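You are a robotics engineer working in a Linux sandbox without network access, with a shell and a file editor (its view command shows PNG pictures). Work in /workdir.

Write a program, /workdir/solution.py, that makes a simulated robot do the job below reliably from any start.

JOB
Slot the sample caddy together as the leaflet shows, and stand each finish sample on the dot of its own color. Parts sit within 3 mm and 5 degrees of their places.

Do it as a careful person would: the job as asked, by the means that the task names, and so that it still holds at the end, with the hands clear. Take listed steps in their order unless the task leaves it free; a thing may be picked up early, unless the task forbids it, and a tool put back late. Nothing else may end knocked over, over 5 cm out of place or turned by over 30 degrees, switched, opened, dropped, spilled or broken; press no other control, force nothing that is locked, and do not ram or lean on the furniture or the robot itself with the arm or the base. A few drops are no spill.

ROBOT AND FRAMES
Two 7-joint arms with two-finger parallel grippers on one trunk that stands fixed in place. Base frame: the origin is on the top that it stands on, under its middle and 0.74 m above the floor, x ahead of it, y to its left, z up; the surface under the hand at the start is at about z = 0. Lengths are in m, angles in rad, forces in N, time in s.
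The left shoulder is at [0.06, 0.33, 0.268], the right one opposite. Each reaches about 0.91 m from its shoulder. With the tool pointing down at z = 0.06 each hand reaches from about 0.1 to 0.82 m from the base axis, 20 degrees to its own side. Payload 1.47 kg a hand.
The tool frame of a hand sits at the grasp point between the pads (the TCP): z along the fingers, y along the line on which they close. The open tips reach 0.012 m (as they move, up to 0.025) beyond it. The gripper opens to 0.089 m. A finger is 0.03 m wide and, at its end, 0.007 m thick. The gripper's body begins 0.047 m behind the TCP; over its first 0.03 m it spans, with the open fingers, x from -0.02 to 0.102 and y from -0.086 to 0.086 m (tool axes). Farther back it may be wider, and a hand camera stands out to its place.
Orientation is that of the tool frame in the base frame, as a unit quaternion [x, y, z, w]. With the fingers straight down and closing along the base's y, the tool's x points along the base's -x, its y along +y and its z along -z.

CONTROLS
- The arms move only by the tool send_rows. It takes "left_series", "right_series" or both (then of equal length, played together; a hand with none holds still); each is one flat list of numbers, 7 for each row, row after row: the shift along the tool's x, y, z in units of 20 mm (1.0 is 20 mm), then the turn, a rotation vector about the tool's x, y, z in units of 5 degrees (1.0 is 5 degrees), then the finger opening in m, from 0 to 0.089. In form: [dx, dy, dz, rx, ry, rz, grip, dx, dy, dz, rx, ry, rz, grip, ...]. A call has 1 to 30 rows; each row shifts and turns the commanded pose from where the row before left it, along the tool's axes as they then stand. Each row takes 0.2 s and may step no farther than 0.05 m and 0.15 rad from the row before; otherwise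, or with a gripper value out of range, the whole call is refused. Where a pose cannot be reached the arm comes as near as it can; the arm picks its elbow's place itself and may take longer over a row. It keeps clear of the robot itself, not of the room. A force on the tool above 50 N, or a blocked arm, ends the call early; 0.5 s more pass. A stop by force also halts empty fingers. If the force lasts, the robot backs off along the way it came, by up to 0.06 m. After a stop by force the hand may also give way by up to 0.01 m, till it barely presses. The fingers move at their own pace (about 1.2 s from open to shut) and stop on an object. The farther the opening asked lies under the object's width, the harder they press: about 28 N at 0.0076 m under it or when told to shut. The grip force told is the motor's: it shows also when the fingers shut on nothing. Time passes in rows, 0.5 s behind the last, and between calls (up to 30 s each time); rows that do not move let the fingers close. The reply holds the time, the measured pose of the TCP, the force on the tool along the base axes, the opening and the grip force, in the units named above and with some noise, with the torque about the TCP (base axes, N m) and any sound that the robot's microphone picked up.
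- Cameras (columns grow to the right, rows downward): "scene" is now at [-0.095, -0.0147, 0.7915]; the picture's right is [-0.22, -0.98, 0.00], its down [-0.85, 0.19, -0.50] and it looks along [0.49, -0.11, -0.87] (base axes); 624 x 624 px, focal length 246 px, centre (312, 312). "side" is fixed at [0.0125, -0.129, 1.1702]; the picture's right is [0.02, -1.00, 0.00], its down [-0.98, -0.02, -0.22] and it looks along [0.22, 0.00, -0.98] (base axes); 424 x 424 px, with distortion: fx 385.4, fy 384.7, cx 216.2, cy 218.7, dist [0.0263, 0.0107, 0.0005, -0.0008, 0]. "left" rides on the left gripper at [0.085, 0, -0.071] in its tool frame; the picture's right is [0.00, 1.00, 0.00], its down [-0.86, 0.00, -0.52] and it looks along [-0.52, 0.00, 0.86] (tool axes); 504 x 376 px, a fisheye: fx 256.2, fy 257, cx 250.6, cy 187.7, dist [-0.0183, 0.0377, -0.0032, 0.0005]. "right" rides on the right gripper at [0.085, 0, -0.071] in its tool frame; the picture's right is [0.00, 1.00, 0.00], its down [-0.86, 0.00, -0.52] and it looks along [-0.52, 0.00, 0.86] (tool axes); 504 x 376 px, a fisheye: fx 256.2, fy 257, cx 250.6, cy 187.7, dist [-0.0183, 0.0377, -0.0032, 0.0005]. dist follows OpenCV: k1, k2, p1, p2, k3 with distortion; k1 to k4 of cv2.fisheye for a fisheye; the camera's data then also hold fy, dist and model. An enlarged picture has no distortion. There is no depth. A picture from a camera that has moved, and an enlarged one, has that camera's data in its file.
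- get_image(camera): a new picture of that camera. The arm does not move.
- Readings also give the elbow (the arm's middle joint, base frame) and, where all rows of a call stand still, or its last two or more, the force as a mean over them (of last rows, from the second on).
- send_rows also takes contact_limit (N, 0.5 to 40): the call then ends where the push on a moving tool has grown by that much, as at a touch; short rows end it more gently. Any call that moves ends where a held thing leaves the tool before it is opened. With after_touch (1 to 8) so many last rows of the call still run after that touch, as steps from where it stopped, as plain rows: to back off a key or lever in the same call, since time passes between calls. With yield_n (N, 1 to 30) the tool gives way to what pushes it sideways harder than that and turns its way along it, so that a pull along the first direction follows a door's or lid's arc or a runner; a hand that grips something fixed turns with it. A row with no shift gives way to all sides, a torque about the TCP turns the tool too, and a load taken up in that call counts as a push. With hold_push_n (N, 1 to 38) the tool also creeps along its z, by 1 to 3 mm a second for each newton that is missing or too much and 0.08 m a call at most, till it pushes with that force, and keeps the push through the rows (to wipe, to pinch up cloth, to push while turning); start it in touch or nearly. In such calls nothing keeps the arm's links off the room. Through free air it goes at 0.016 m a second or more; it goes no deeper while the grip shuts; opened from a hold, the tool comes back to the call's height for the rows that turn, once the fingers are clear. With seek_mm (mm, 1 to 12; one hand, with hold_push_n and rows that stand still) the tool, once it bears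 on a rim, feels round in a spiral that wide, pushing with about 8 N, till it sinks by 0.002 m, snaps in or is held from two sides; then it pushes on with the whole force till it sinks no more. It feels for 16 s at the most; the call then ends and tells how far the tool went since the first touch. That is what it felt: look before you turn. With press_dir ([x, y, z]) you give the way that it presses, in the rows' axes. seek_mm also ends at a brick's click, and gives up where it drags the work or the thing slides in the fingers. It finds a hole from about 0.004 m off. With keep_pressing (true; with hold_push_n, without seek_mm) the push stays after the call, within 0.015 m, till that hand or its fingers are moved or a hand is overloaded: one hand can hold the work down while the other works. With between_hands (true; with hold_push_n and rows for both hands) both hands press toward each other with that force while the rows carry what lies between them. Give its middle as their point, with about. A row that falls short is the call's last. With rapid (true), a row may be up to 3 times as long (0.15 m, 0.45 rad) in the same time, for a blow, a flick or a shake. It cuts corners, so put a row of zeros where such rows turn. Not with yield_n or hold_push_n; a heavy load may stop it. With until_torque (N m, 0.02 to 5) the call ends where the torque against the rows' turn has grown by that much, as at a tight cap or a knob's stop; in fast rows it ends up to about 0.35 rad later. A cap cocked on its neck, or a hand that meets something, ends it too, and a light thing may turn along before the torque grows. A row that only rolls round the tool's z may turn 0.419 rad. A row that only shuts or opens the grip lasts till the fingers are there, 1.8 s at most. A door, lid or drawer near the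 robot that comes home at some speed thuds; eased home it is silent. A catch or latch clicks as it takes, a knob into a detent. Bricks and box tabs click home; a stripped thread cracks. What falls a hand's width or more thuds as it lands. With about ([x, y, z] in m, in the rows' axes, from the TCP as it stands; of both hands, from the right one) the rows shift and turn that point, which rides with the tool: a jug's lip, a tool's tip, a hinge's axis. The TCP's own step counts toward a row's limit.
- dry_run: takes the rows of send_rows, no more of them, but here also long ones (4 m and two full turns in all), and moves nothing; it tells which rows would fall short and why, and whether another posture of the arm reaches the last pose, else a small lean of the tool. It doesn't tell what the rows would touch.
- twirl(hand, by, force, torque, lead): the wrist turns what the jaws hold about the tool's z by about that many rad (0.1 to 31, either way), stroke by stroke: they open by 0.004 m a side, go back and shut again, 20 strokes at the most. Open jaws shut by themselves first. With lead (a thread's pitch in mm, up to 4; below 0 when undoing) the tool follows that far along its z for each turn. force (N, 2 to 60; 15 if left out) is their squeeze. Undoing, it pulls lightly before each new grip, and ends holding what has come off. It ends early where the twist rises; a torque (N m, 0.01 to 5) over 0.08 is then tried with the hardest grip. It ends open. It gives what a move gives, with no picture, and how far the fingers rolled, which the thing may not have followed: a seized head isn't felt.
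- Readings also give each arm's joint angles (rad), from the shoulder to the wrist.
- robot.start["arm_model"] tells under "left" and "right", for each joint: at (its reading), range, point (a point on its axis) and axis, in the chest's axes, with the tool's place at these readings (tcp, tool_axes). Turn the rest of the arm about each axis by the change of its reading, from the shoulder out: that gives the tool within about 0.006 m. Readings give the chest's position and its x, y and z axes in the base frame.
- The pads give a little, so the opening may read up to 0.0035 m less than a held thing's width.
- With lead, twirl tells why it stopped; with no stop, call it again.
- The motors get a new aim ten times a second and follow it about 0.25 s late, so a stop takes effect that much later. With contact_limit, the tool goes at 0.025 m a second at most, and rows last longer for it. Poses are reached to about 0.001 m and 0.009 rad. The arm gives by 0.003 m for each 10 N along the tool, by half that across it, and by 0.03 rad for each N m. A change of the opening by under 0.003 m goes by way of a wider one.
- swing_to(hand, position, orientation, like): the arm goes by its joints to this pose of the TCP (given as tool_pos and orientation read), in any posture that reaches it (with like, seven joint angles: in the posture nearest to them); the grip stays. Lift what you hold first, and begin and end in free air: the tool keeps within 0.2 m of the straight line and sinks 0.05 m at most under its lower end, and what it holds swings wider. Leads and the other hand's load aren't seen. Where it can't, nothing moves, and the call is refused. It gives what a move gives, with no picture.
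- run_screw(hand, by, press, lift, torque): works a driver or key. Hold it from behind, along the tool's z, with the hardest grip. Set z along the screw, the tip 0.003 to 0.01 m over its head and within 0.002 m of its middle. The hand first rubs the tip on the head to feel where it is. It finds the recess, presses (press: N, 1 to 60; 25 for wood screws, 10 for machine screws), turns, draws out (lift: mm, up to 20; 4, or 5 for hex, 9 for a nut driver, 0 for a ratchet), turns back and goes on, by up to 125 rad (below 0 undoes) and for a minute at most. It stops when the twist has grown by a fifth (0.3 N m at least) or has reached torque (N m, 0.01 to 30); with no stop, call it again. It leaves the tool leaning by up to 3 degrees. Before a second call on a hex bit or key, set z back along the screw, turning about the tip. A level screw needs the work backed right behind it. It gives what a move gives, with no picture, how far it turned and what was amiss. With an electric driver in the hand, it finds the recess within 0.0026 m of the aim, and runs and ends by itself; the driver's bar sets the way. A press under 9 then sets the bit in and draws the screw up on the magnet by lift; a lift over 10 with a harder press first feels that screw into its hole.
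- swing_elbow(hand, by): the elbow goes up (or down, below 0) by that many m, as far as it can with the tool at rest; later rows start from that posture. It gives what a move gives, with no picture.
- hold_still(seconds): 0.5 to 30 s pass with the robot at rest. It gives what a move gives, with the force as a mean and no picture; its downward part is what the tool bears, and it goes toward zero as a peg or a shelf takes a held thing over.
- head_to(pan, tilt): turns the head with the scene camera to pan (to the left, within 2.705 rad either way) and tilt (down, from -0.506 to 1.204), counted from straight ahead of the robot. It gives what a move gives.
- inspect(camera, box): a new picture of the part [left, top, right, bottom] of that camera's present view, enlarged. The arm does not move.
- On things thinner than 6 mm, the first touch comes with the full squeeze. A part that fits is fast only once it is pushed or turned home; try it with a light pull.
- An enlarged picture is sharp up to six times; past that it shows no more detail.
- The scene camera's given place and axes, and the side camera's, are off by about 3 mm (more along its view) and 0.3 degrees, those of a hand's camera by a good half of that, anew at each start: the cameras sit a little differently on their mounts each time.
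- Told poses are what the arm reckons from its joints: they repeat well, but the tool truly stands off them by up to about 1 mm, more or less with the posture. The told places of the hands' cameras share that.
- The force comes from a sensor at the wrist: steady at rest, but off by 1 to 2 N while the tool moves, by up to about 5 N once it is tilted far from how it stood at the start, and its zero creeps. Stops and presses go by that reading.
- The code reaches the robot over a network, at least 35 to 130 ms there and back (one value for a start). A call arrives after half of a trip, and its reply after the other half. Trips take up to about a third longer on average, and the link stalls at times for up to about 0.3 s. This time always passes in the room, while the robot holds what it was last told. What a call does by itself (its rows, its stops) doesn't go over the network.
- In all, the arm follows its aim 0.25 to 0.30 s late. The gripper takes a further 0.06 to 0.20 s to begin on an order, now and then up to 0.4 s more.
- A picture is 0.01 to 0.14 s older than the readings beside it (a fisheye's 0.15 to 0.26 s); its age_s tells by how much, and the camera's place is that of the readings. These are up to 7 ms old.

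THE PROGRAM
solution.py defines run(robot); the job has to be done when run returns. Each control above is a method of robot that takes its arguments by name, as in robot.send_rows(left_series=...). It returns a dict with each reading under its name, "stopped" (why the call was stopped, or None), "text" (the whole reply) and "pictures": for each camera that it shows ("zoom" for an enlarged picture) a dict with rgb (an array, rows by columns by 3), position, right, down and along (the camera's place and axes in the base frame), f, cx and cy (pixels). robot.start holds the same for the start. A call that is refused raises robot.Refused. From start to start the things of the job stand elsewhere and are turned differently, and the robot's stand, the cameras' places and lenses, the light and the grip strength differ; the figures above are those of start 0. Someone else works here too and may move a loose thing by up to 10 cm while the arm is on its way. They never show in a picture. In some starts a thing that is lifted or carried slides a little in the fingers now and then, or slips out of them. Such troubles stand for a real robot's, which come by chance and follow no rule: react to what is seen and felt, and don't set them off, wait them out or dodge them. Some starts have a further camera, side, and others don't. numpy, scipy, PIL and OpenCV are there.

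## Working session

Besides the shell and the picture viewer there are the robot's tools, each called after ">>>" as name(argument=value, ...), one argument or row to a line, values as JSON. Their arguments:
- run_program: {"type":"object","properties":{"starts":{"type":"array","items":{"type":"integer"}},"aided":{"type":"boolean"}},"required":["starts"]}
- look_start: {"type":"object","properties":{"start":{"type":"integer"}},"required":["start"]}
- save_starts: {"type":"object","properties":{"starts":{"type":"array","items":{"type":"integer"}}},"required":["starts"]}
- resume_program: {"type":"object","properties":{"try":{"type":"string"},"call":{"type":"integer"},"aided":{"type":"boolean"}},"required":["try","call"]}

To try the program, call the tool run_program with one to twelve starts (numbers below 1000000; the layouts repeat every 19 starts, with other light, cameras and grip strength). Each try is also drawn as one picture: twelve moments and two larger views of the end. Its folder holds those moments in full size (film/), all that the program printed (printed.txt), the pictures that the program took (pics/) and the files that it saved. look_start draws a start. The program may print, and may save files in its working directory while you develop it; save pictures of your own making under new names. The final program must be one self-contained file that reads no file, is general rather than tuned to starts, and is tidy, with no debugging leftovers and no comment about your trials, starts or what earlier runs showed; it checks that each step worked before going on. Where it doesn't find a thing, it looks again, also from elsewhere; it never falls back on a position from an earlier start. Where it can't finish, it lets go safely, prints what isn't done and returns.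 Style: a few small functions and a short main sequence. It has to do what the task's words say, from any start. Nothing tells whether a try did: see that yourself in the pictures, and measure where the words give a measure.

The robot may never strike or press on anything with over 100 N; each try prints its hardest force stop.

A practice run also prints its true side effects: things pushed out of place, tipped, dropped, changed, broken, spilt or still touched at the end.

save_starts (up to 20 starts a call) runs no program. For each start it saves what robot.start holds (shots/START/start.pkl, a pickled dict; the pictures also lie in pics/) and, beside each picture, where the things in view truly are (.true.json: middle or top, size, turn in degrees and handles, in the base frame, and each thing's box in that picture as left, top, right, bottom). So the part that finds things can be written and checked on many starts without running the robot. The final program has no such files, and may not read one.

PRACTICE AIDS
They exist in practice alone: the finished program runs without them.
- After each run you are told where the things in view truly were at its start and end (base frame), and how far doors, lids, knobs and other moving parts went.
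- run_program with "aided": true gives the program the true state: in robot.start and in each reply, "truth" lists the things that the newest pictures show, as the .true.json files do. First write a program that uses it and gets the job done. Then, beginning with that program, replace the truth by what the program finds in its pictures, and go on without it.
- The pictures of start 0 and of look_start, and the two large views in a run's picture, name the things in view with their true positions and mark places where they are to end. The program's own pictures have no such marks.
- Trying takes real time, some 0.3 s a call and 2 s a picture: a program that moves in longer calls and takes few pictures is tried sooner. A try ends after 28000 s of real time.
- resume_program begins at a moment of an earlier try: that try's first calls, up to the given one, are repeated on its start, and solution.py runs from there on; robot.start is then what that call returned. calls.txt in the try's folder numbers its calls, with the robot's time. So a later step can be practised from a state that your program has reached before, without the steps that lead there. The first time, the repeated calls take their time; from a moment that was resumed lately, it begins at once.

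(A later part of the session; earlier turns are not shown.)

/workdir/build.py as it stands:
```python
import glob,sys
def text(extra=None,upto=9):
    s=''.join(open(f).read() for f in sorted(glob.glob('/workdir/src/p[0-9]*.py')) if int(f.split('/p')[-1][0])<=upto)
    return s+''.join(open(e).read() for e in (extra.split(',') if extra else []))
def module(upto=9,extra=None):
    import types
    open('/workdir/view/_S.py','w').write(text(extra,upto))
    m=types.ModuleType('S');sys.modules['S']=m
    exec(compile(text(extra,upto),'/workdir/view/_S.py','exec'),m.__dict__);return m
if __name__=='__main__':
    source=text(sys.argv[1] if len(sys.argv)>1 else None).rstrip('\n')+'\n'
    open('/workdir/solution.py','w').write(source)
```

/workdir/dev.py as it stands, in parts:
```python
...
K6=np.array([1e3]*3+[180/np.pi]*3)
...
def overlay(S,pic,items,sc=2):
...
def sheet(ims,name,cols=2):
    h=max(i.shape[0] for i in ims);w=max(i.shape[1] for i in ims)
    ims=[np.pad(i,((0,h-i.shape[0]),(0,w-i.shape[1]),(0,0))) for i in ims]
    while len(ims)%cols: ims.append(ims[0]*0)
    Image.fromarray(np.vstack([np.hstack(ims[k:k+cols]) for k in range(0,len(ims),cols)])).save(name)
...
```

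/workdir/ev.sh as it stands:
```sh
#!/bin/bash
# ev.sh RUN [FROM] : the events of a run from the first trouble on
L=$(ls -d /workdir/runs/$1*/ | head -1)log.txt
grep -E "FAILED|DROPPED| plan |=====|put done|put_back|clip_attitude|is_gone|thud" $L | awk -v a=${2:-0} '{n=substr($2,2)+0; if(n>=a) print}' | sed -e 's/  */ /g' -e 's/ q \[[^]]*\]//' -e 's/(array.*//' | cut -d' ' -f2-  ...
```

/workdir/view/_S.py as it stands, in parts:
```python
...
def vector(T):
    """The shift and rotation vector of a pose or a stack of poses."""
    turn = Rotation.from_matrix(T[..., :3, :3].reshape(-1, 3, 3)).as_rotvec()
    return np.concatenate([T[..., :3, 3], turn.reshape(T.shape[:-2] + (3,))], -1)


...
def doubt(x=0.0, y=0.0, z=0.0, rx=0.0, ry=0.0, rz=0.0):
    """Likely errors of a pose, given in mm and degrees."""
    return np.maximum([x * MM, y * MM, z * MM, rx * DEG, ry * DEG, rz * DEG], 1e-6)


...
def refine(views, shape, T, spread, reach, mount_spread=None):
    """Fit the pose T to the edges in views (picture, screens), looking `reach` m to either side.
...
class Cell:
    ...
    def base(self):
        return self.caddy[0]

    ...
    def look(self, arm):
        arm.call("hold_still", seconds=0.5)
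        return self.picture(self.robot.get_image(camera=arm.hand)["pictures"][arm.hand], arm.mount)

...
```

>>> run_program(
  starts=[120,121,122,123,124,125,126,127,128,129,130,131],
)

```text
start 120: the program ran to its end; ended at 814 s after 488 calls; force stops 0; side effects: none; picture: runs/032_start120/film.png
truly, at the start (base frame, m): short divider middle [0.422, 0.348, 0.036], turned -6.0 degrees; short divider middle [0.426, 0.387, 0.036], turned -6.0 degrees; short divider middle [0.43, 0.427, 0.036], turned -6.0 degrees; short divider middle [0.434, 0.467, 0.036], turned -6.0 degrees; long side middle [0.383, -0.025, 0.031], turned -6.0 degrees; long side middle [0.378, -0.07, 0.031], turned -6.0 degrees; handle panel middle [0.373, -0.115, 0.069], turned -6.0 degrees; corner clip middle [0.137, -0.061, 0.011], turned 108.0 degrees; corner clip middle [0.121, 0.095, 0.011], turned 52.0 degrees; corner clip middle [0.199, 0.086, 0.011], turned 16.0 degrees; corner clip middle [0.134, -0.243, 0.011], turned -124.0 degrees; white finish sample middle [0.338, -0.225, 0.04], turned -99.0 degrees; yellow finish sample middle [0.556, 0.495, 0.04], turned 108.0 degrees; red finish sample middle [0.55, -0.023, 0.04], turned 24.0 degrees; grey finish sample middle [0.252, 0.422, 0.04], turned -31.0 degrees; brown finish sample middle [0.547, 0.12, 0.04], turned 147.0 degrees
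truly, at the end (base frame, m): short divider middle [0.387, 0.069, 0.04], turned -5.0 degrees; short divider middle [0.393, 0.132, 0.04], turned -5.0 degrees; short divider middle [0.399, 0.196, 0.04], turned -5.0 degrees; short divider middle [0.405, 0.26, 0.04], turned -5.0 degrees; long side middle [0.451, 0.16, 0.045], turned 85.0 degrees; long side middle [0.341, 0.169, 0.045], turned -95.0 degrees; handle panel middle [0.396, 0.165, 0.083], turned 85.0 degrees; corner clip middle [0.35, 0.265, 0.069], turned 85.0 degrees; corner clip middle [0.442, 0.064, 0.069], turned -5.0 degrees; corner clip middle [0.459, 0.255, 0.069], turned 85.0 degrees; corner clip middle [0.333, 0.074, 0.069], turned 175.0 degrees; white finish sample middle [0.374, 0.231, 0.06], turned -99.0 degrees; yellow finish sample middle [0.369, 0.166, 0.06], turned 88.0 degrees; red finish sample middle [0.363, 0.102, 0.06], turned 83.0 degrees; grey finish sample middle [0.428, 0.226, 0.06], turned -13.0 degrees; brown finish sample middle [0.424, 0.161, 0.06], turned 77.0 degrees
calls
[488]
cpu
66

start 121: the program ran to its end; ended at 741 s after 469 calls; force stops 0; side effects: none; picture: runs/032_start121/film.png
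truly, at the start (base frame, m): short divider middle [0.372, 0.298, 0.036], turned -6.0 degrees; short divider middle [0.376, 0.337, 0.036], turned -6.0 degrees; short divider middle [0.38, 0.377, 0.036], turned -6.0 degrees; short divider middle [0.384, 0.417, 0.036], turned -6.0 degrees; long side middle [0.333, -0.075, 0.031], turned -6.0 degrees; long side middle [0.328, -0.12, 0.031], turned -6.0 degrees; handle panel middle [0.323, -0.165, 0.069], turned -6.0 degrees; corner clip middle [0.142, 0.035, 0.011], turned 22.0 degrees; corner clip middle [0.304, -0.315, 0.011], turned 70.0 degrees; corner clip middle [0.271, -0.241, 0.011], turned -91.0 degrees; corner clip middle [0.056, 0.074, 0.011], turned 101.0 degrees; white finish sample middle [0.073, -0.077, 0.04], turned 126.0 degrees; yellow finish sample middle [0.506, 0.486, 0.04], turned -4.0 degrees; red finish sample middle [0.406, -0.275, 0.04], turned -37.0 degrees; grey finish sample middle [0.059, 0.202, 0.04], turned 22.0 degrees; brown finish sample middle [0.547, 0.293, 0.04], turned -140.0 degrees
truly, at the end (base frame, m): short divider middle [0.343, 0.018, 0.04], turned -6.0 degrees; short divider middle [0.35, 0.082, 0.04], turned -6.0 degrees; short divider middle [0.356, 0.145, 0.04], turned -6.0 degrees; short divider middle [0.363, 0.209, 0.04], turned -6.0 degrees; long side middle [0.407, 0.107, 0.045], turned 84.0 degrees; long side middle [0.298, 0.119, 0.045], turned -96.0 degrees; handle panel middle [0.353, 0.113, 0.083], turned 84.0 degrees; corner clip middle [0.417, 0.203, 0.069], turned -6.0 degrees; corner clip middle [0.398, 0.012, 0.069], turned 84.0 degrees; corner clip middle [0.309, 0.215, 0.069], turned -96.0 degrees; corner clip middle [0.288, 0.024, 0.069],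 turned -6.0 degrees; white finish sample middle [0.331, 0.18, 0.06], turned 171.0 degrees; yellow finish sample middle [0.325, 0.118, 0.06], turned -53.0 degrees; red finish sample middle [0.319, 0.054, 0.06], turned -13.0 degrees; grey finish sample middle [0.387, 0.175, 0.06], turned 81.0 degrees; brown finish sample middle [0.378, 0.112, 0.06], turned 129.0 degrees
calls
[469]
cpu
83

start 122: the program ran to its end; ended at 1184 s after 685 calls; force stops 0; side effects: none; picture: runs/032_start122/film.png
truly, at the start (base frame, m): short divider middle [0.372, 0.398, 0.036], turned -6.0 degrees; short divider middle [0.376, 0.437, 0.036], turned -6.0 degrees; short divider middle [0.38, 0.477, 0.036], turned -6.0 degrees; short divider middle [0.384, 0.517, 0.036], turned -6.0 degrees; long side middle [0.333, 0.025, 0.031], turned -6.0 degrees; long side middle [0.328, -0.02, 0.031], turned -6.0 degrees; handle panel middle [0.323, -0.065, 0.069], turned -6.0 degrees; corner clip middle [0.055, -0.149, 0.011], turned -7.0 degrees; corner clip middle [0.274, -0.127, 0.011], turned 144.0 degrees; corner clip middle [0.182, -0.149, 0.011], turned 27.0 degrees; corner clip middle [0.096, 0.004, 0.011], turned -163.0 degrees; white finish sample middle [0.491, -0.135, 0.04], turned 37.0 degrees; yellow finish sample middle [0.354, 0.734, 0.04], turned 94.0 degrees; red finish sample middle [0.51, 0.02, 0.04], turned 177.0 degrees; grey finish sample middle [0.208, 0.351, 0.04], turned -24.0 degrees; brown finish sample middle [0.507, 0.259, 0.04], turned -95.0 degrees
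truly, at the end (base frame, m): short divider middle [0.344, 0.118, 0.04], turned -6.0 degrees; short divider middle [0.35, 0.182, 0.04], turned -6.0 degrees; short divider middle [0.357, 0.245, 0.04], turned -6.0 degrees; short divider middle [0.363, 0.309, 0.04], turned -6.0 degrees; long side middle [0.408, 0.208, 0.045], turned 84.0 degrees; long side middle [0.298, 0.219, 0.045], turned -96.0 degrees; handle panel middle [0.353, 0.213, 0.083], turned 84.0 degrees; corner clip middle [0.308, 0.314, 0.069], turned 84.0 degrees; corner clip middle [0.289, 0.123, 0.069], turned 174.0 degrees; corner clip middle [0.399, 0.113, 0.069], turned 84.0 degrees; corner clip middle [0.418, 0.304, 0.069], turned -96.0 degrees; white finish sample middle [0.333, 0.28, 0.06], turned 148.0 degrees; yellow finish sample middle [0.325, 0.217, 0.06], turned 147.0 degrees; red finish sample middle [0.32, 0.153, 0.06], turned -129.0 degrees; grey finish sample middle [0.387, 0.275, 0.06], turned 39.0 degrees; brown finish sample middle [0.381, 0.211, 0.06], turned 64.0 degrees
calls
[685]
cpu
181
#386 put FAILED the left arm did not arrive: stopped (left hand): the held thing left the tool; the 
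#386 put FAILED the finish sample has left the fingers
#390 take FAILED the finish sample is not where it was
#390 next_way RELAY FAILED-like
#411 next_way RELAY FAILED-like
#447 put FAILED the left arm did not arrive: stopped (left hand): the held thing left the tool; the 
#447 put FAILED the finish sample has left the fingers
#451 take FAILED the finish sample is not where it was
#520 next_way RELAY FAILED-like
#524 take FAILED something is in the way of the finish sample
#524 next_way RELAY FAILED-like
#528 take FAILED something is in the way of the finish sample

start 123: the program ran to its end; ended at 746 s after 469 calls; force stops 0; side effects: none; picture: runs/032_start123/film.png
truly, at the start (base frame, m): short divider middle [0.422, 0.348, 0.036], turned -6.0 degrees; short divider middle [0.426, 0.387, 0.036], turned -6.0 degrees; short divider middle [0.43, 0.427, 0.036], turned -6.0 degrees; short divider middle [0.434, 0.467, 0.036], turned -6.0 degrees; long side middle [0.383, -0.025, 0.031], turned -6.0 degrees; long side middle [0.378, -0.07, 0.031], turned -6.0 degrees; handle panel middle [0.373, -0.115, 0.069], turned -6.0 degrees; corner clip middle [0.201, 0.085, 0.011], turned 86.0 degrees; corner clip middle [0.153, -0.216, 0.011], turned 110.0 degrees; corner clip middle [0.232, 0.005, 0.011], turned 26.0 degrees; corner clip middle [0.187, -0.101, 0.011], turned -83.0 degrees; white finish sample middle [0.546, -0.108, 0.04], turned 50.0 degrees; yellow finish sample middle [0.284, 0.413, 0.04], turned 143.0 degrees; red finish sample middle [0.549, 0.137, 0.04], turned 144.0 degrees; grey finish sample middle [0.37, 0.66, 0.04], turned 63.0 degrees; brown finish sample middle [0.575, 0.395, 0.04], turned 116.0 degrees
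truly, at the end (base frame, m): short divider middle [0.393, 0.068, 0.04], turned -6.0 degrees; short divider middle [0.4, 0.131, 0.04], turned -6.0 degrees; short divider middle [0.407, 0.195, 0.04], turned -6.0 degrees; short divider middle [0.413, 0.259, 0.04], turned -6.0 degrees; long side middle [0.458, 0.157, 0.045], turned 84.0 degrees; long side middle [0.349, 0.168, 0.045], turned 84.0 degrees; handle panel middle [0.403, 0.163, 0.083], turned 84.0 degrees; corner clip middle [0.468, 0.253, 0.069], turned 84.0 degrees; corner clip middle [0.338, 0.073, 0.069], turned 174.0 degrees; corner clip middle [0.447, 0.062, 0.069], turned 84.0 degrees; corner clip middle [0.359, 0.264, 0.069], turned -6.0 degrees; white finish sample middle [0.382, 0.229, 0.06], turned 45.0 degrees; yellow finish sample middle [0.376, 0.166, 0.06], turned 135.0 degrees; red finish sample middle [0.369, 0.102, 0.06], turned 97.0 degrees; grey finish sample middle [0.437, 0.224, 0.06], turned -68.0 degrees; brown finish sample middle [0.429, 0.16, 0.06], turned 65.0 degrees
calls
[469]
cpu
67

start 124: the program ran to its end; ended at 870 s after 525 calls; force stops 0; side effects: none; picture: runs/032_start124/film.png
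truly, at the start (base frame, m): short divider middle [0.372, 0.198, 0.036], turned -6.0 degrees; short divider middle [0.376, 0.237, 0.036], turned -6.0 degrees; short divider middle [0.38, 0.277, 0.036], turned -6.0 degrees; short divider middle [0.384, 0.317, 0.036], turned -6.0 degrees; long side middle [0.333, -0.175, 0.031], turned -6.0 degrees; long side middle [0.328, -0.22, 0.031], turned -6.0 degrees; handle panel middle [0.323, -0.265, 0.069], turned -6.0 degrees; corner clip middle [0.226, -0.319, 0.011], turned 148.0 degrees; corner clip middle [0.202, -0.431, 0.011], turned -141.0 degrees; corner clip middle [0.286, -0.329, 0.011], turned -64.0 degrees; corner clip middle [0.174, -0.253, 0.011], turned 176.0 degrees; white finish sample middle [0.512, -0.338, 0.04], turned -163.0 degrees; yellow finish sample middle [0.147, 0.096, 0.04], turned 104.0 degrees; red finish sample middle [0.491, -0.084, 0.04], turned -93.0 degrees; grey finish sample middle [0.338, 0.446, 0.04], turned -127.0 degrees; brown finish sample middle [0.496, 0.021, 0.04], turned -65.0 degrees
truly, at the end (base frame, m): short divider middle [0.343, -0.082, 0.04], turned -6.0 degrees; short divider middle [0.35, -0.019, 0.04], turned -6.0 degrees; short divider middle [0.357, 0.045, 0.04], turned -6.0 degrees; short divider middle [0.364, 0.109, 0.04], turned -6.0 degrees; long side middle [0.408, 0.007, 0.045], turned 84.0 degrees; long side middle [0.299, 0.018, 0.045], turned 84.0 degrees; handle panel middle [0.353, 0.013, 0.083], turned 84.0 degrees; corner clip middle [0.309, 0.114, 0.069], turned 173.0 degrees; corner clip middle [0.288, -0.077, 0.069], turned 84.0 degrees; corner clip middle [0.418, 0.103, 0.069], turned -96.0 degrees; corner clip middle [0.398, -0.088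, 0.069], turned 85.0 degrees; white finish sample middle [0.333, 0.08, 0.06], turned -10.0 degrees; yellow finish sample middle [0.326, 0.017, 0.06], turned 30.0 degrees; red finish sample middle [0.318, -0.048, 0.06], turned -60.0 degrees; grey finish sample middle [0.386, 0.074, 0.06], turned 98.0 degrees; brown finish sample middle [0.38, 0.01, 0.06], turned -103.0 degrees
calls
[524]
cpu
95
#58 REFUSED (FAILED-like) swing_to {'hand': 'left', 'position': [-0.05, 0.368, 0.661], 'like': [-0.3
#264 take FAILED the corner clip is not where it was
#348 take FAILED the left hand is held up on its way

start 125: the program ran to its end; ended at 801 s after 500 calls; force stops 0; side effects: none; picture: runs/032_start125/film.png
truly, at the start (base frame, m): short divider middle [0.422, 0.348, 0.036], turned -6.0 degrees; short divider middle [0.426, 0.387, 0.036], turned -6.0 degrees; short divider middle [0.43, 0.427, 0.036], turned -6.0 degrees; short divider middle [0.434, 0.467, 0.036], turned -6.0 degrees; long side middle [0.383, -0.025, 0.031], turned -6.0 degrees; long side middle [0.378, -0.07, 0.031], turned -6.0 degrees; handle panel middle [0.373, -0.115, 0.069], turned -6.0 degrees; corner clip middle [0.172, 0.031, 0.011], turned 97.0 degrees; corner clip middle [0.318, -0.252, 0.011], turned -47.0 degrees; corner clip middle [0.204, -0.275, 0.011], turned -116.0 degrees; corner clip middle [0.12, 0.028, 0.011], turned 78.0 degrees; white finish sample middle [0.419, -0.203, 0.04], turned -70.0 degrees; yellow finish sample middle [0.261, 0.288, 0.04], turned -83.0 degrees; red finish sample middle [0.547, 0.332, 0.04], turned -80.0 degrees; grey finish sample middle [0.303, 0.661, 0.04], turned 81.0 degrees; brown finish sample middle [0.552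, 0.172, 0.04], turned 97.0 degrees
truly, at the end (base frame, m): short divider middle [0.394, 0.068, 0.04], turned -6.0 degrees; short divider middle [0.4, 0.131, 0.04], turned -6.0 degrees; short divider middle [0.407, 0.195, 0.04], turned -6.0 degrees; short divider middle [0.413, 0.259, 0.04], turned -6.0 degrees; long side middle [0.458, 0.158, 0.045], turned 84.0 degrees; long side middle [0.349, 0.169, 0.045], turned -96.0 degrees; handle panel middle [0.403, 0.163, 0.083], turned 84.0 degrees; corner clip middle [0.467, 0.254, 0.069], turned 174.0 degrees; corner clip middle [0.358, 0.264, 0.069], turned -96.0 degrees; corner clip middle [0.339, 0.073, 0.069], turned -6.0 degrees; corner clip middle [0.449, 0.062, 0.069], turned 84.0 degrees; white finish sample middle [0.381, 0.23, 0.06], turned -68.0 degrees; yellow finish sample middle [0.375, 0.166, 0.06], turned 21.0 degrees; red finish sample middle [0.369, 0.102, 0.06], turned -117.0 degrees; grey finish sample middle [0.436, 0.224, 0.06], turned -57.0 degrees; brown finish sample middle [0.431, 0.161, 0.06], turned 51.0 degrees
calls
[500]
cpu
88
#303 put FAILED the left arm did not arrive: stopped (left hand): the held thing left the tool; the 
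#303 put FAILED the corner clip has left the fingers

start 126: the program ran to its end; ended at 760 s after 491 calls; force stops 0; side effects: none; picture: runs/032_start126/film.png
truly, at the start (base frame, m): short divider middle [0.372, 0.198, 0.036], turned -6.0 degrees; short divider middle [0.376, 0.237, 0.036], turned -6.0 degrees; short divider middle [0.38, 0.277, 0.036], turned -6.0 degrees; short divider middle [0.384, 0.317, 0.036], turned -6.0 degrees; long side middle [0.333, -0.175, 0.031], turned -6.0 degrees; long side middle [0.328, -0.22, 0.031], turned -6.0 degrees; handle panel middle [0.323, -0.265, 0.069], turned -6.0 degrees; corner clip middle [0.061, -0.219, 0.011], turned 23.0 degrees; corner clip middle [0.26, -0.446, 0.011], turned 177.0 degrees; corner clip middle [0.172, -0.089, 0.011], turned -27.0 degrees; corner clip middle [0.073, -0.166, 0.011], turned -159.0 degrees; white finish sample middle [0.306, -0.39, 0.04], turned 96.0 degrees; yellow finish sample middle [0.467, 0.376, 0.04], turned -146.0 degrees; red finish sample middle [0.495, -0.052, 0.04], turned 59.0 degrees; grey finish sample middle [0.164, 0.306, 0.04], turned 17.0 degrees; brown finish sample middle [0.554, 0.25, 0.04], turned 76.0 degrees
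truly, at the end (base frame, m): short divider middle [0.343, -0.082, 0.04], turned -6.0 degrees; short divider middle [0.35, -0.019, 0.04], turned -6.0 degrees; short divider middle [0.357, 0.045, 0.04], turned -6.0 degrees; short divider middle [0.363, 0.108, 0.04], turned -6.0 degrees; long side middle [0.408, 0.007, 0.045], turned -96.0 degrees; long side middle [0.299, 0.018, 0.045], turned 84.0 degrees; handle panel middle [0.353, 0.013, 0.083], turned 84.0 degrees; corner clip middle [0.398, -0.088, 0.069], turned 84.0 degrees; corner clip middle [0.288, -0.077, 0.069], turned -96.0 degrees; corner clip middle [0.418, 0.103, 0.069], turned -6.0 degrees; corner clip middle [0.309, 0.114, 0.069], turned -96.0 degrees; white finish sample middle [0.332, 0.078, 0.06], turned 51.0 degrees; yellow finish sample middle [0.326, 0.016, 0.06], turned 160.0 degrees; red finish sample middle [0.319, -0.048, 0.06], turned 40.0 degrees; grey finish sample middle [0.387, 0.072, 0.06], turned 57.0 degrees; brown finish sample middle [0.381, 0.01, 0.06], turned -36.0 degrees
calls
[491]
cpu
67

start 127: the program ran to its end; ended at 733 s after 468 calls; force stops 0; side effects: none; picture: runs/032_start127/film.png
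truly, at the start (base frame, m): short divider middle [0.372, 0.098, 0.036], turned -6.0 degrees; short divider middle [0.376, 0.137, 0.036], turned -6.0 degrees; short divider middle [0.38, 0.177, 0.036], turned -6.0 degrees; short divider middle [0.384, 0.217, 0.036], turned -6.0 degrees; long side middle [0.333, -0.275, 0.031], turned -6.0 degrees; long side middle [0.328, -0.32, 0.031], turned -6.0 degrees; handle panel middle [0.323, -0.365, 0.069], turned -6.0 degrees; corner clip middle [0.151, -0.248, 0.011], turned -86.0 degrees; corner clip middle [0.167, -0.067, 0.011], turned -168.0 degrees; corner clip middle [0.179, -0.335, 0.011], turned -139.0 degrees; white finish sample middle [0.321, -0.555, 0.04], turned 157.0 degrees; yellow finish sample middle [0.252, 0.312, 0.04], turned -21.0 degrees; red finish sample middle [0.294, -0.449, 0.04], turned 74.0 degrees; grey finish sample middle [0.217, 0.207, 0.04], turned -98.0 degrees; brown finish sample middle [0.202, 0.055, 0.04], turned 155.0 degrees; black finish sample middle [0.517, 0.282, 0.04], turned -37.0 degrees
truly, at the end (base frame, m): short divider middle [0.343, -0.182, 0.04], turned -6.0 degrees; short divider middle [0.35, -0.118, 0.04], turned -6.0 degrees; short divider middle [0.356, -0.055, 0.04], turned -6.0 degrees; short divider middle [0.363, 0.009, 0.04], turned -6.0 degrees; long side middle [0.407, -0.092, 0.045], turned 84.0 degrees; long side middle [0.298, -0.081, 0.045], turned 84.0 degrees; handle panel middle [0.353, -0.087, 0.083], turned 84.0 degrees; corner clip middle [0.288, -0.176, 0.069], turned -96.0 degrees; corner clip middle [0.417, 0.003, 0.069], turned 84.0 degrees; corner clip middle [0.398, -0.188, 0.069], turned 174.0 degrees; corner clip middle [0.307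, 0.014, 0.069], turned 175.0 degrees; white finish sample middle [0.331, -0.021, 0.06], turned -178.0 degrees; yellow finish sample middle [0.326, -0.085, 0.06], turned -52.0 degrees; red finish sample middle [0.318, -0.148, 0.06], turned 148.0 degrees; grey finish sample middle [0.387, -0.026, 0.06], turned -130.0 degrees; brown finish sample middle [0.381, -0.09, 0.06], turned 96.0 degrees
calls
[468]
cpu
69

start 128: the program ran to its end; ended at 1238 s after 690 calls; force stops 1, the hardest at 50 N; side effects: none; picture: runs/032_start128/film.png
truly, at the start (base frame, m): short divider middle [0.322, 0.048, 0.036], turned -6.0 degrees; short divider middle [0.326, 0.087, 0.036], turned -6.0 degrees; short divider middle [0.33, 0.127, 0.036], turned -6.0 degrees; short divider middle [0.334, 0.167, 0.036], turned -6.0 degrees; long side middle [0.283, -0.325, 0.031], turned -6.0 degrees; long side middle [0.278, -0.37, 0.031], turned -6.0 degrees; handle panel middle [0.273, -0.415, 0.069], turned -6.0 degrees; corner clip middle [0.039, -0.515, 0.011], turned -13.0 degrees; corner clip middle [0.231, -0.521, 0.011], turned 122.0 degrees; corner clip middle [0.043, -0.152, 0.011], turned -146.0 degrees; corner clip middle [-0.046, -0.45, 0.011], turned -1.0 degrees; white finish sample middle [0.183, -0.643, 0.04], turned 30.0 degrees; yellow finish sample middle [0.209, 0.188, 0.04], turned -44.0 degrees; red finish sample middle [0.112, -0.097, 0.04], turned 145.0 degrees; grey finish sample middle [0.283, 0.283, 0.04], turned -112.0 degrees; brown finish sample middle [0.454, -0.102, 0.04], turned -13.0 degrees
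truly, at the end (base frame, m): short divider middle [0.293, -0.232, 0.04], turned -6.0 degrees; short divider middle [0.3, -0.169, 0.04], turned -6.0 degrees; short divider middle [0.306, -0.105, 0.04], turned -6.0 degrees; short divider middle [0.313, -0.041, 0.04], turned -6.0 degrees; long side middle [0.358, -0.143, 0.045], turned 84.0 degrees; long side middle [0.249, -0.131, 0.045], turned 84.0 degrees; handle panel middle [0.303, -0.137, 0.083], turned 84.0 degrees; corner clip middle [0.259, -0.035, 0.069], turned 84.0 degrees; corner clip middle [0.238, -0.226, 0.069], turned -96.0 degrees; corner clip middle [0.369, -0.047, 0.069], turned -96.0 degrees; corner clip middle [0.348, -0.238, 0.069], turned 84.0 degrees; white finish sample middle [0.183, -0.643, 0.04], turned 30.0 degrees; yellow finish sample middle [0.209, 0.188, 0.04], turned -44.0 degrees; red finish sample middle [0.112, -0.097, 0.04], turned 145.0 degrees; grey finish sample middle [0.336, -0.077, 0.06], turned 124.0 degrees; brown finish sample middle [0.331, -0.141, 0.06], turned -45.0 degrees
Stopped: the finish sample has left the fingers. Not placed: finish sample, finish sample, finish sample, finish sample.
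calls
[690]
cpu
215
#134 put FAILED the short divider has left the fingers
#273 take FAILED the fingers did not close on the corner clip
#277 take FAILED the corner clip is not where it was
#416 put FAILED the left arm did not arrive: stopped (left hand): the held thing left the tool; the 
#416 put FAILED the finish sample has left the fingers
#420 take FAILED the finish sample is not where it was
#454 next_way RELAY FAILED-like
#458 take FAILED the finish sample is not where it was
#461 next_way RELAY FAILED-like
#500 put FAILED the right arm did not arrive: stopped (right hand): the held thing left the tool; th
#500 put FAILED the finish sample has left the fingers
#504 take FAILED the finish sample is not where it was

start 129: the program ran to its end; ended at 836 s after 504 calls; force stops 0; side effects: none; picture: runs/032_start129/film.png
truly, at the start (base frame, m): short divider middle [0.372, 0.198, 0.036], turned -6.0 degrees; short divider middle [0.376, 0.237, 0.036], turned -6.0 degrees; short divider middle [0.38, 0.277, 0.036], turned -6.0 degrees; short divider middle [0.384, 0.317, 0.036], turned -6.0 degrees; long side middle [0.333, -0.175, 0.031], turned -6.0 degrees; long side middle [0.328, -0.22, 0.031], turned -6.0 degrees; handle panel middle [0.323, -0.265, 0.069], turned -6.0 degrees; corner clip middle [0.175, -0.175, 0.011], turned -65.0 degrees; corner clip middle [0.078, -0.154, 0.011], turned -41.0 degrees; corner clip middle [0.116, -0.224, 0.011], turned 23.0 degrees; corner clip middle [0.204, -0.39, 0.011], turned -151.0 degrees; white finish sample middle [0.442, -0.397, 0.04], turned 63.0 degrees; yellow finish sample middle [0.638, 0.277, 0.04], turned -88.0 degrees; red finish sample middle [0.524, -0.316,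 0.04], turned -178.0 degrees; grey finish sample middle [0.23, 0.347, 0.04], turned -25.0 degrees; brown finish sample middle [0.514, 0.289, 0.04], turned 74.0 degrees
truly, at the end (base frame, m): short divider middle [0.343, -0.082, 0.04], turned -6.0 degrees; short divider middle [0.35, -0.019, 0.04], turned -6.0 degrees; short divider middle [0.357, 0.045, 0.04], turned -6.0 degrees; short divider middle [0.363, 0.109, 0.04], turned -6.0 degrees; long side middle [0.408, 0.007, 0.045], turned 84.0 degrees; long side middle [0.298, 0.019, 0.045], turned 84.0 degrees; handle panel middle [0.353, 0.013, 0.083], turned 84.0 degrees; corner clip middle [0.288, -0.077, 0.069], turned -6.0 degrees; corner clip middle [0.417, 0.103, 0.069], turned -6.0 degrees; corner clip middle [0.398, -0.088, 0.069], turned -6.0 degrees; corner clip middle [0.309, 0.115, 0.069], turned 174.0 degrees; white finish sample middle [0.332, 0.079, 0.06], turned 115.0 degrees; yellow finish sample middle [0.326, 0.016, 0.06], turned -147.0 degrees; red finish sample middle [0.317, -0.048, 0.06], turned -89.0 degrees; grey finish sample middle [0.386, 0.074, 0.06], turned 55.0 degrees; brown finish sample middle [0.38, 0.01, 0.06], turned 121.0 degrees
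calls
[504]
cpu
99

start 130: the program ran to its end; ended at 810 s after 502 calls; force stops 0; side effects: none; picture: runs/032_start130/film.png
truly, at the start (base frame, m): short divider middle [0.422, 0.348, 0.036], turned -6.0 degrees; short divider middle [0.426, 0.387, 0.036], turned -6.0 degrees; short divider middle [0.43, 0.427, 0.036], turned -6.0 degrees; short divider middle [0.434, 0.467, 0.036], turned -6.0 degrees; long side middle [0.383, -0.025, 0.031], turned -6.0 degrees; long side middle [0.378, -0.07, 0.031], turned -6.0 degrees; handle panel middle [0.373, -0.115, 0.069], turned -6.0 degrees; corner clip middle [0.121, -0.102, 0.011], turned -163.0 degrees; corner clip middle [0.197, -0.135, 0.011], turned 102.0 degrees; corner clip middle [0.044, -0.121, 0.011], turned 145.0 degrees; corner clip middle [0.237, -0.332, 0.011], turned 52.0 degrees; white finish sample middle [0.464, -0.206, 0.04], turned -68.0 degrees; yellow finish sample middle [0.348, 0.581, 0.04], turned -165.0 degrees; red finish sample middle [0.259, 0.138, 0.04], turned -66.0 degrees; grey finish sample middle [0.565, 0.555, 0.04], turned 152.0 degrees; brown finish sample middle [0.545, 0.363, 0.04], turned 145.0 degrees
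truly, at the end (base frame, m): short divider middle [0.393, 0.068, 0.04], turned -6.0 degrees; short divider middle [0.399, 0.132, 0.04], turned -6.0 degrees; short divider middle [0.406, 0.196, 0.04], turned -6.0 degrees; short divider middle [0.412, 0.26, 0.04], turned -6.0 degrees; long side middle [0.457, 0.158, 0.045], turned 84.0 degrees; long side middle [0.347, 0.17, 0.045], turned -96.0 degrees; handle panel middle [0.403, 0.164, 0.083], turned 84.0 degrees; corner clip middle [0.448, 0.062, 0.069], turned -96.0 degrees; corner clip middle [0.357, 0.265, 0.069], turned 174.0 degrees; corner clip middle [0.467, 0.253, 0.069], turned -96.0 degrees; corner clip middle [0.338, 0.075, 0.069], turned 84.0 degrees; white finish sample middle [0.38, 0.231, 0.06], turned 131.0 degrees; yellow finish sample middle [0.374, 0.167, 0.06], turned -167.0 degrees; red finish sample middle [0.368, 0.103, 0.06], turned -40.0 degrees; grey finish sample middle [0.438, 0.224, 0.06], turned -112.0 degrees; brown finish sample middle [0.43, 0.161, 0.06], turned -133.0 degrees
calls
[502]
cpu
87
#325 put FAILED the finish sample has left the fingers
#429 is_seated no (FAILED-like)

start 131: the program ran to its end; ended at 208 s after 118 calls; force stops 0; side effects: none; picture: runs/032_start131/film.png
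truly, at the start (base frame, m): short divider middle [0.372, 0.248, 0.036], turned -6.0 degrees; short divider middle [0.376, 0.287, 0.036], turned -6.0 degrees; short divider middle [0.38, 0.327, 0.036], turned -6.0 degrees; short divider middle [0.384, 0.367, 0.036], turned -6.0 degrees; long side middle [0.333, -0.125, 0.031], turned -6.0 degrees; long side middle [0.328, -0.17, 0.031], turned -6.0 degrees; handle panel middle [0.323, -0.215, 0.069], turned -6.0 degrees; corner clip middle [0.122, -0.16, 0.011], turned 141.0 degrees; corner clip middle [0.21, -0.059, 0.011], turned -168.0 degrees; corner clip middle [0.233, -0.322, 0.011], turned 174.0 degrees; corner clip middle [0.171, -0.242, 0.011], turned 126.0 degrees; white finish sample middle [0.3, -0.333, 0.04], turned -74.0 degrees; yellow finish sample middle [0.251, 0.386, 0.04], turned -127.0 degrees; red finish sample middle [0.481, -0.358, 0.04], turned -47.0 degrees; grey finish sample middle [0.499, 0.246, 0.04], turned -164.0 degrees; brown finish sample middle [0.498, 0.028, 0.04], turned 157.0 degrees
truly, at the end (base frame, m): short divider middle [0.372, 0.248, 0.036], turned -6.0 degrees; short divider middle [0.376, 0.287, 0.036], turned -6.0 degrees; short divider middle [0.38, 0.327, 0.036], turned -6.0 degrees; short divider middle [0.384, 0.367, 0.036], turned -6.0 degrees; long side middle [0.333, -0.125, 0.031], turned -6.0 degrees; long side middle [0.328, -0.17, 0.031], turned -6.0 degrees; handle panel middle [0.323, -0.215, 0.069], turned -6.0 degrees; corner clip middle [0.122, -0.16, 0.011], turned 141.0 degrees; corner clip middle [0.21, -0.059, 0.011], turned -168.0 degrees; corner clip middle [0.233, -0.322, 0.011], turned 174.0 degrees; corner clip middle [0.171, -0.242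, 0.011], turned 126.0 degrees; white finish sample middle [0.3, -0.333, 0.04], turned -74.0 degrees; yellow finish sample middle [0.251, 0.386, 0.04], turned -127.0 degrees; red finish sample middle [0.481, -0.358, 0.04], turned -47.0 degrees; grey finish sample middle [0.499, 0.246, 0.04], turned -164.0 degrees; brown finish sample middle [0.498, 0.028, 0.04], turned 157.0 degrees
Stopped: the scene camera does not see the base. Not placed: short divider, short divider, short divider, short divider, long side, long side, handle panel, corner clip, corner clip, corner clip, corner clip, finish sample, finish sample, finish sample, finish sample, finish sample, finish sample.
calls
[118]
cpu
56
#44 calibrate_scene FAILED the scene camera does not see the base
#44 prepare FAILED the scene camera does not see the base
#81 calibrate_scene FAILED the scene camera does not see the base
#81 prepare FAILED the scene camera does not see the base
#117 calibrate_scene FAILED the scene camera does not see the base
#117 prepare FAILED the scene camera does not see the base
```

```bash
cd /workdir; grep -n "calibrate\|refine calibrate_scene" runs/032_start131/log.txt | cut -c1-250 | head -20; echo; grep -h "refine calibrate_scene" runs/0{27,32}_start*/log.txt | sed -e 's/.*share/share/' -e 's/moved.*//' | tr '\n' ';'; echo; ./ev.sh 032_start128 400 | head -80
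```

```text
19:4 #17   refine calibrate base [352.7   63.86  20.     0.    -0.    -6.  ] share 1.00 shown 0.98 close 0.96 moved [-0.26 -0.    0.    0.   -0.   -0.09]
20:4 #17 calibrate left base [352.7   63.86  20.     0.    -0.    -6.  ] mount [-1.42 -1.14  6.97  0.1  -0.04  0.01]
34:5 #30   refine calibrate base [352.76  63.43  20.     0.    -0.    -5.9 ] share 1.00 shown 0.99 close 0.96 moved [ 0.02  0.03 -0.    0.   -0.    0.02]
35:5 #30 calibrate right base [352.76  63.43  20.     0.    -0.    -5.9 ] mount [ 0.58  2.89  0.41  0.17 -0.08 -0.07]
79:21 #44   refine calibrate_scene base [352.76  63.43  20.     0.    -0.    -5.9 ] share 0.44 shown 1.00 close 0.41 moved [ 0.  0. -0. -0. -0. -0.]
80:21 #44 calibrate_scene FAILED the scene camera does not see the base
99:23 #60   refine calibrate base [352.71  63.93  20.     0.    -0.    -6.01] share 1.00 shown 0.99 close 0.97 moved [-0.01  0.    0.    0.   -0.    0.02]
100:23 #60 calibrate left base [352.71  63.93  20.     0.    -0.    -6.01] mount [-1.7  -1.39  6.97  0.07 -0.    0.04]
116:24 #75   refine calibrate base [352.61  63.41  20.     0.    -0.    -5.88] share 1.00 shown 0.99 close 0.96 moved [-0.   -0.    0.    0.   -0.    0.04]
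117:24 #75 calibrate right base [352.61  63.41  20.     0.    -0.    -5.88] mount [ 0.58  2.91  0.44  0.2  -0.08 -0.09]
149:40 #81   refine calibrate_scene base [352.61  63.41  20.     0.    -0.    -5.88] share 0.43 shown 1.00 close 0.41 moved [ 0.  0. -0. -0. -0. -0.]
150:40 #81 calibrate_scene FAILED the scene camera does not see the base
169:42 #97   refine calibrate base [352.73  63.94  20.     0.    -0.    -6.01] share 1.00 shown 0.98 close 0.97 moved [-0.    0.01 -0.    0.   -0.   -0.01]
170:42 #97 calibrate left base [352.73  63.94  20.     0.    -0.    -6.01] mount [-1.56 -1.42  6.92  0.05 -0.01  0.03]
184:44 #110   refine calibrate base [352.67  63.36  20.     0.    -0.    -5.88] share 1.00 shown 1.00 close 0.97 moved [ 0.    0.01  0.    0.   -0.   -0.01]
185:44 #110 calibrate right base [352.67  63.36  20.     0.    -0.    -5.88] mount [ 0.63  3.05  0.44  0.18 -0.09 -0.1 ]
220:56 #117   refine calibrate_scene base [352.67  63.36  20.     0.    -0.    -5.88] share 0.44 shown 1.00 close 0.41 moved [ 0.  0. -0. -0. -0. -0.]
221:56 #117 calibrate_scene FAILED the scene camera does not see the base

share 1.00 shown 1.00 close 0.98 ;share 0.98 shown 1.00 close 0.96 ;share 1.00 shown 1.00 close 0.97 ;share 0.87 shown 0.97 close 0.89 ;share 0.96 shown 1.00 close 0.95 ;share 0.96 shown 1.00 close 0.93 ;share 1.00 shown 1.00 close 0.97 ;share 1.00 shown 1.00 close 0.97 ;share 0.94 shown 1.00 close 0.93 ;share 0.95 shown 0.99 close 0.94 ;share 0.97 shown 1.00 close 0.93 ;share 0.98 shown 1.00 close 0.95 ;share 0.88 shown 1.00 close 0.88 ;share 1.00 shown 1.00 close 0.95 ;share 0.99 shown 1.00 close 0.97 ;share 0.89 shown 1.00 close 0.89 ;share 0.99 shown 1.00 close 0.96 ;share 0.87 shown 1.00 close 0.88 ;share 0.96 shown 1.00 close 0.94 ;share 1.00 shown 1.00 close 0.97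 ;share 0.98 shown 1.00 close 0.96 ;share 0.96 shown 1.00 close 0.94 ;share 0.86 shown 0.98 close 0.87 ;share 0.44 shown 1.00 close 0.41 ;share 0.43 shown 1.00 close 0.41 ;share 0.44 shown 1.00 close 0.41 ;
#401 put done at [ 330.59 -140.9 60. ] tipped 0
#404 ===== 13 finish sample
#404 plan finish sample at [458.92 261.74 40. ] tipped 0 axis [-0. -0. 1.] arm left grip [-0. 0. 87. 0. 0. 0.] cost 9 
#416 swing_to left 659.5 [ 323.8 -204.4 256.9] F [-0.4, 0.0, -0.3] gap 0.0 22.7 stopped (left hand): the held thing left the tool; the commanded pose is now the measured 
#416 put FAILED the left arm did not arrive: stopped (left hand): the held thing left the tool; the commanded pose is now the measured one
#416 put FAILED the finish sample has left the fingers
#416 plan finish sample at [459.63 261.46 40.1 ] tipped 0 axis [0. 0. 1.] arm left grip [-0. 0. 87. 0. 0. 0.] cost 8 
#420 take FAILED the finish sample is not where it was
#454 next_way RELAY FAILED-like
#454 plan finish sample at [457.1 -83.3 32.58] tipped 1 axis [0.93 0.21 0.31] arm right grip [15.5 0. 40. 0. 90. 0. ] cost 133 
#458 take FAILED the finish sample is not where it was
#461 next_way RELAY FAILED-like
#461 plan finish sample at [455.06 -84.86 33.45] tipped 1 axis [0.91 0.2 0.36] arm right grip [12.28 0. 27. 0. 60. 0. ] cost 90 
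#476 SLID (FAILED-like) finish sample [ -0.05 0. -16.35 0. 0. 0. ]
#480 SLID (FAILED-like) finish sample [ -0.04 0. -15.2 0. 0. 0. ]
#488 put done at [ 354.96 -630.24 40. ] tipped 0
#488 plan finish sample at [ 354.96 -630.24 40. ] tipped 0 axis [0. 0. 1.] arm right grip [-0. 0. 87. 0. 0. 0.] cost 11 
#500 swing_to right 846.8 [ 325.2 -204.4 257.6] F [-0.6, 1.2, -0.3] gap 0.0 16.2 stopped (right hand): the held thing left the tool; the commanded pose is now the measure
#500 put FAILED the right arm did not arrive: stopped (right hand): the held thing left the tool; the commanded pose is now the measured one
#500 put FAILED the finish sample has left the fingers
#500 plan finish sample at [ 355.7 -626.47 40.16] tipped 0 axis [-0. -0. 1.] arm right grip [-0. 0. 87. 0. 0. 0.] cost 11 
#504 take FAILED the finish sample is not where it was
#595 next_way RELAY FAILED-like
#595 plan finish sample at [ 397.53 -455.09 18. ] tipped 1 axis [-0.52 -0.85 -0.04] arm right grip [11.66 0. 61.77 0. 55. 0. ] cost 55 
#617 put done at [ 434.55 -638.36 40. ] tipped 0
#617 plan finish sample at [ 434.55 -638.36 40. ] tipped 0 axis [0. 0. 1.] arm right grip [-0. 0. 87. 0. 0. 0.] cost 11 
#630 swing_to right 1108.8 [ 323.6 -204. 257. ] F [-0.4, 0.9, 0.2] gap 0.0 20.9 stopped (right hand): the held thing left the tool; the commanded pose is now the measured
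#630 put FAILED the right arm did not arrive: stopped (right hand): the held thing left the tool; the commanded pose is now the measured one
#630 put FAILED the finish sample has left the fingers
#630 plan finish sample at [ 435.01 -638.75 40.07] tipped 0 axis [ 0. -0. 1.] arm right grip [-0. 0. 87. 0. 0. 0.] cost 9 
#635 take FAILED the finish sample is not where it was
#651 next_way RELAY FAILED-like
#651 plan finish sample at [ 466.02 -276.71 27.96] tipped 1 axis [ 0.92 -0.19 0.34] arm right grip [15.5 0. 15. 0. 90. 0. ] cost 142 
#656 take FAILED the finish sample is not where it was
#656 next_way RELAY FAILED-like
#656 plan finish sample at [ 466.2 -274.32 21.35] tipped 1 axis [-1. 0.08 -0.01] arm right grip [15.5 0. 65. 0. 90. 0. ] cost 147 
#678 put done at [ 466.62 -521.01 22.5 ] tipped 1
#678 next_way RELAY FAILED-like
#678 plan finish sample at [ 466.62 -521.01 22.5 ] tipped 1 axis [0. 1. 0.] arm right grip [11.66 0. 61.77 0. 55. 0. ] cost 61 
#689 send_rows right 1235.0 [ 465.7 -379.7 204.6] F [-0.3, 0.7, 0.0] gap 0.0 23.0 stopped in row 7 (right hand): the held thing left the tool; the commanded pose is now t
#689 put FAILED the finish sample has left the fingers
```

```bash
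cd /workdir; ls runs/032_start131/ | head -20; ls runs/032_start131/pics | head; python3 - <<'E'
import build,dev,glob,numpy as np,cv2
S=build.module()
ims=[]
for n in (5,6):
    p,c=dev.look(S,f'runs/032_start131/look_{n:04d}.pkl')
    ims.append(cv2.resize(np.ascontiguousarray(p.data['rgb'][...,::-1]),(700,700)))
cv2.imwrite('view/a.png',np.hstack(ims))
E
```

```text
calls.txt
film
film.png
log.txt
look_0001.pkl
look_0004.pkl
look_0005.pkl
look_0008.pkl
look_0011.pkl
look_0014.pkl
look_0017.pkl
look_0021.pkl
look_0024.pkl
look_0027.pkl
look_0030.pkl
look_0033.pkl
look_0036.pkl
look_0039.pkl
look_0044.pkl
look_0045.pkl
000_left.json
000_left.png
000_right.json
000_right.png
000_scene.json
000_scene.png
000_side.json
000_side.png
001_scene.json
001_scene.pngTraceback (most recent call last):
  File "<stdin>", line 5, in <module>
  File "/workdir/dev.py", line 14, in look
    d=pickle.load(open(path,'rb'));p=S.Picture(d['data']);p.T=d['T'];p.mat=d['mat'];p.screens=S.Boxes(*d['screens'])
                  ~~~~^^^^^^^^^^^
FileNotFoundError: [Errno 2] No such file or directory: 'runs/032_start131/look_0006.pkl'
```

View /workdir/view/a.png

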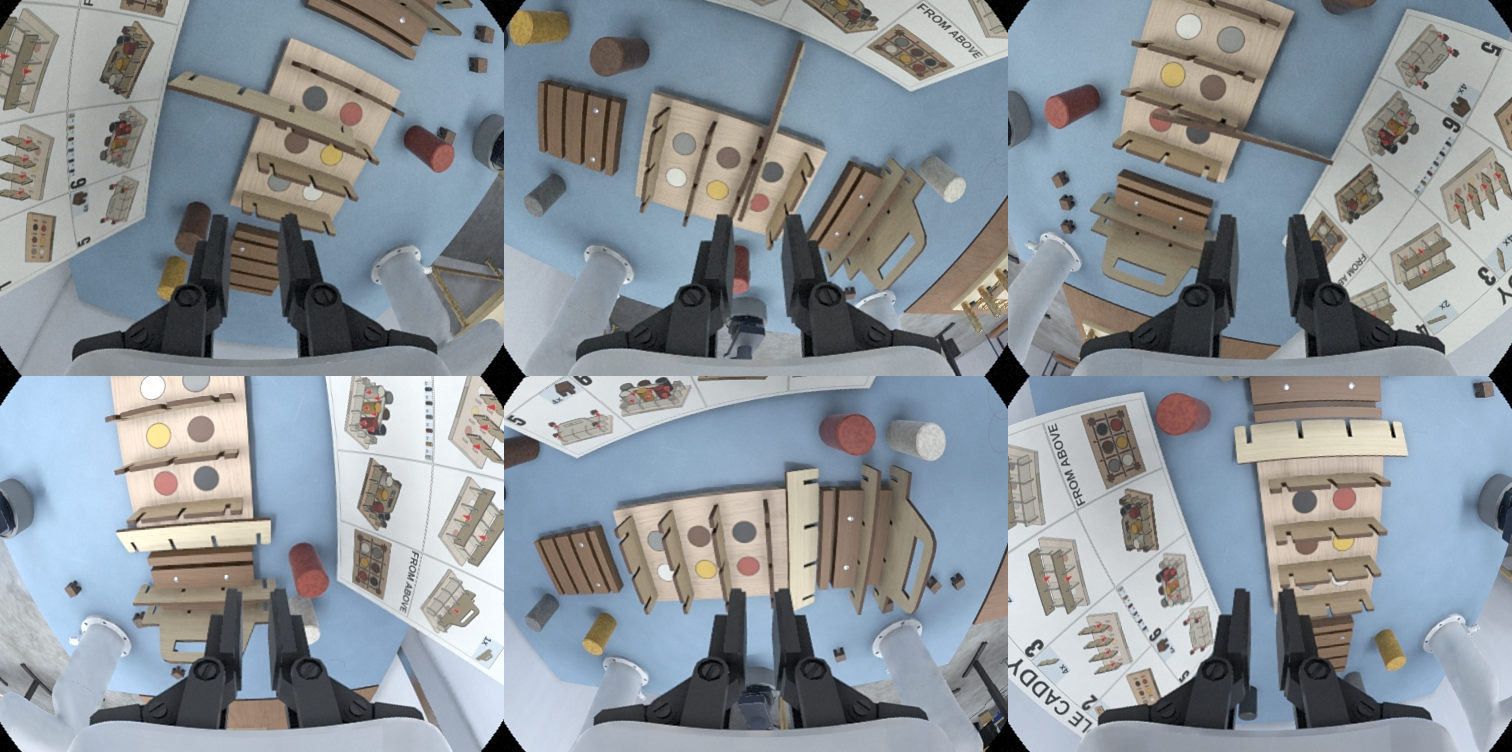

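```bash
cd /workdir; cat dev.py | sed -n 10,60p; python3 - <<'E'
import build,dev,glob,numpy as np,cv2
S=build.module()
from dev import K6
ims=[]
p,c=dev.look(S,f'runs/032_start131/look_0005.pkl')
p2,c2=dev.look(S,f'runs/032_start131/look_0044.pkl')
T=c2.base.T;print(S.vector(T)*K6,S.vector(c.base.T)*K6)
f=S.refine([(p,p.screens)],S.BASE,T,S.doubt(),12*S.MM,S.doubt(3,3,4,.3,.3,.3));print(f.share,S.vector(f.mount)*K6)
ims.append(dev.overlay(S,p,[(S.BASE,T,p.screens)],1))
p.T=p.T@f.mount
ims.append(dev.overlay(S,p,[(S.BASE,T,p.screens)],1))
dev.sheet(ims,'view/a.png',2)
E
```

```text
    d['rgb']=np.array(Image.open(path))[...,:3];return d
def shapes(S): return {s.name:s for s in (S.DIVIDER,S.LONG_SIDE,S.HANDLE,S.CLIP,S.SAMPLE,S.BASE,S.RACKS[0][0],S.RACKS[1][0])}
def look(S,path):
    """(picture, cell) as they were when that picture was taken"""
    d=pickle.load(open(path,'rb'));p=S.Picture(d['data']);p.T=d['T'];p.mat=d['mat'];p.screens=S.Boxes(*d['screens'])
    c=S.Cell.__new__(S.Cell);N=shapes(S)
    c.caddy=[S.Thing(N[n],T) for n,T in d['caddy']];c.loose=[S.Thing(N[n],T,col) for n,T,col in d['loose']]
    c.racks={N[n]:S.Boxes(*b) for n,b in d['racks'].items()};c.bench=d['bench'];c.walls=S.Boxes(*d['walls'])
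    g=d['ground'];n=int(round(np.linalg.norm(g[1,0]-g[0,0])/0.004))+1;m=int(round(np.linalg.norm(g[0,1]-g[0,0])/0.004))+1
    c.ground=g[0,0]+np.linspace(0,1,n)[:,None,None]*(g[1,0]-g[0,0])+np.linspace(0,1,m)[None,:,None]*(g[0,1]-g[0,0])
    c.d=d
    return p,c
def overlay(S,pic,items,sc=2):
    im=cv2.resize(np.asarray(pic.data['rgb'],np.uint8),None,fx=sc,fy=sc,interpolation=cv2.INTER_CUBIC)
    im=((im/255.)**0.75*255).astype(np.uint8)
    for shape,T,screens in items:
        e=S.in_view(pic,screens,S.front_edges(pic,shape,T),T)
        if not len(e): continue
        uv,n,s=S.edge_pixels(pic,e,T);px=np.maximum(0.0003*s,2.0);m,st=S.nearest_edges(pic,uv,n,px)
        ok=np.clip(st/0.03-0.7,0,1)/(1+(m/(0.4*px))**2)>0.35
        for (u,v),o in zip(uv*sc-0.5,ok): cv2.circle(im,(int(u*16),int(v*16)),12,(0,255,0) if o else (255,0,0),-1,cv2.LINE_AA,4)
    return im
def sheet(ims,name,cols=2):
    h=max(i.shape[0] for i in ims);w=max(i.shape[1] for i in ims)
    ims=[np.pad(i,((0,h-i.shape[0]),(0,w-i.shape[1]),(0,0))) for i in ims]
    while len(ims)%cols: ims.append(ims[0]*0)
    Image.fromarray(np.vstack([np.hstack(ims[k:k+cols]) for k in range(0,len(ims),cols)])).save(name)
def state(S,path):
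    N={k:v for k,v in vars(S).items() if isinstance(v,(S.Shape,type))};N.update({f"rack{i}":r[0] for i,r in enumerate(S.RACKS)});N['robot']=None
    class U(pickle.Unpickler):
        def persistent_load(s,k): return N[k]
    return U(open(path,'rb')).load()
[352.76  63.43  20.     0.    -0.    -5.9 ] [347.68  72.67  20.    -0.     0.    -5.83]
0.43902439024390244 [  3.16  -0.7  -29.74   0.08   0.26  -0.03]
```

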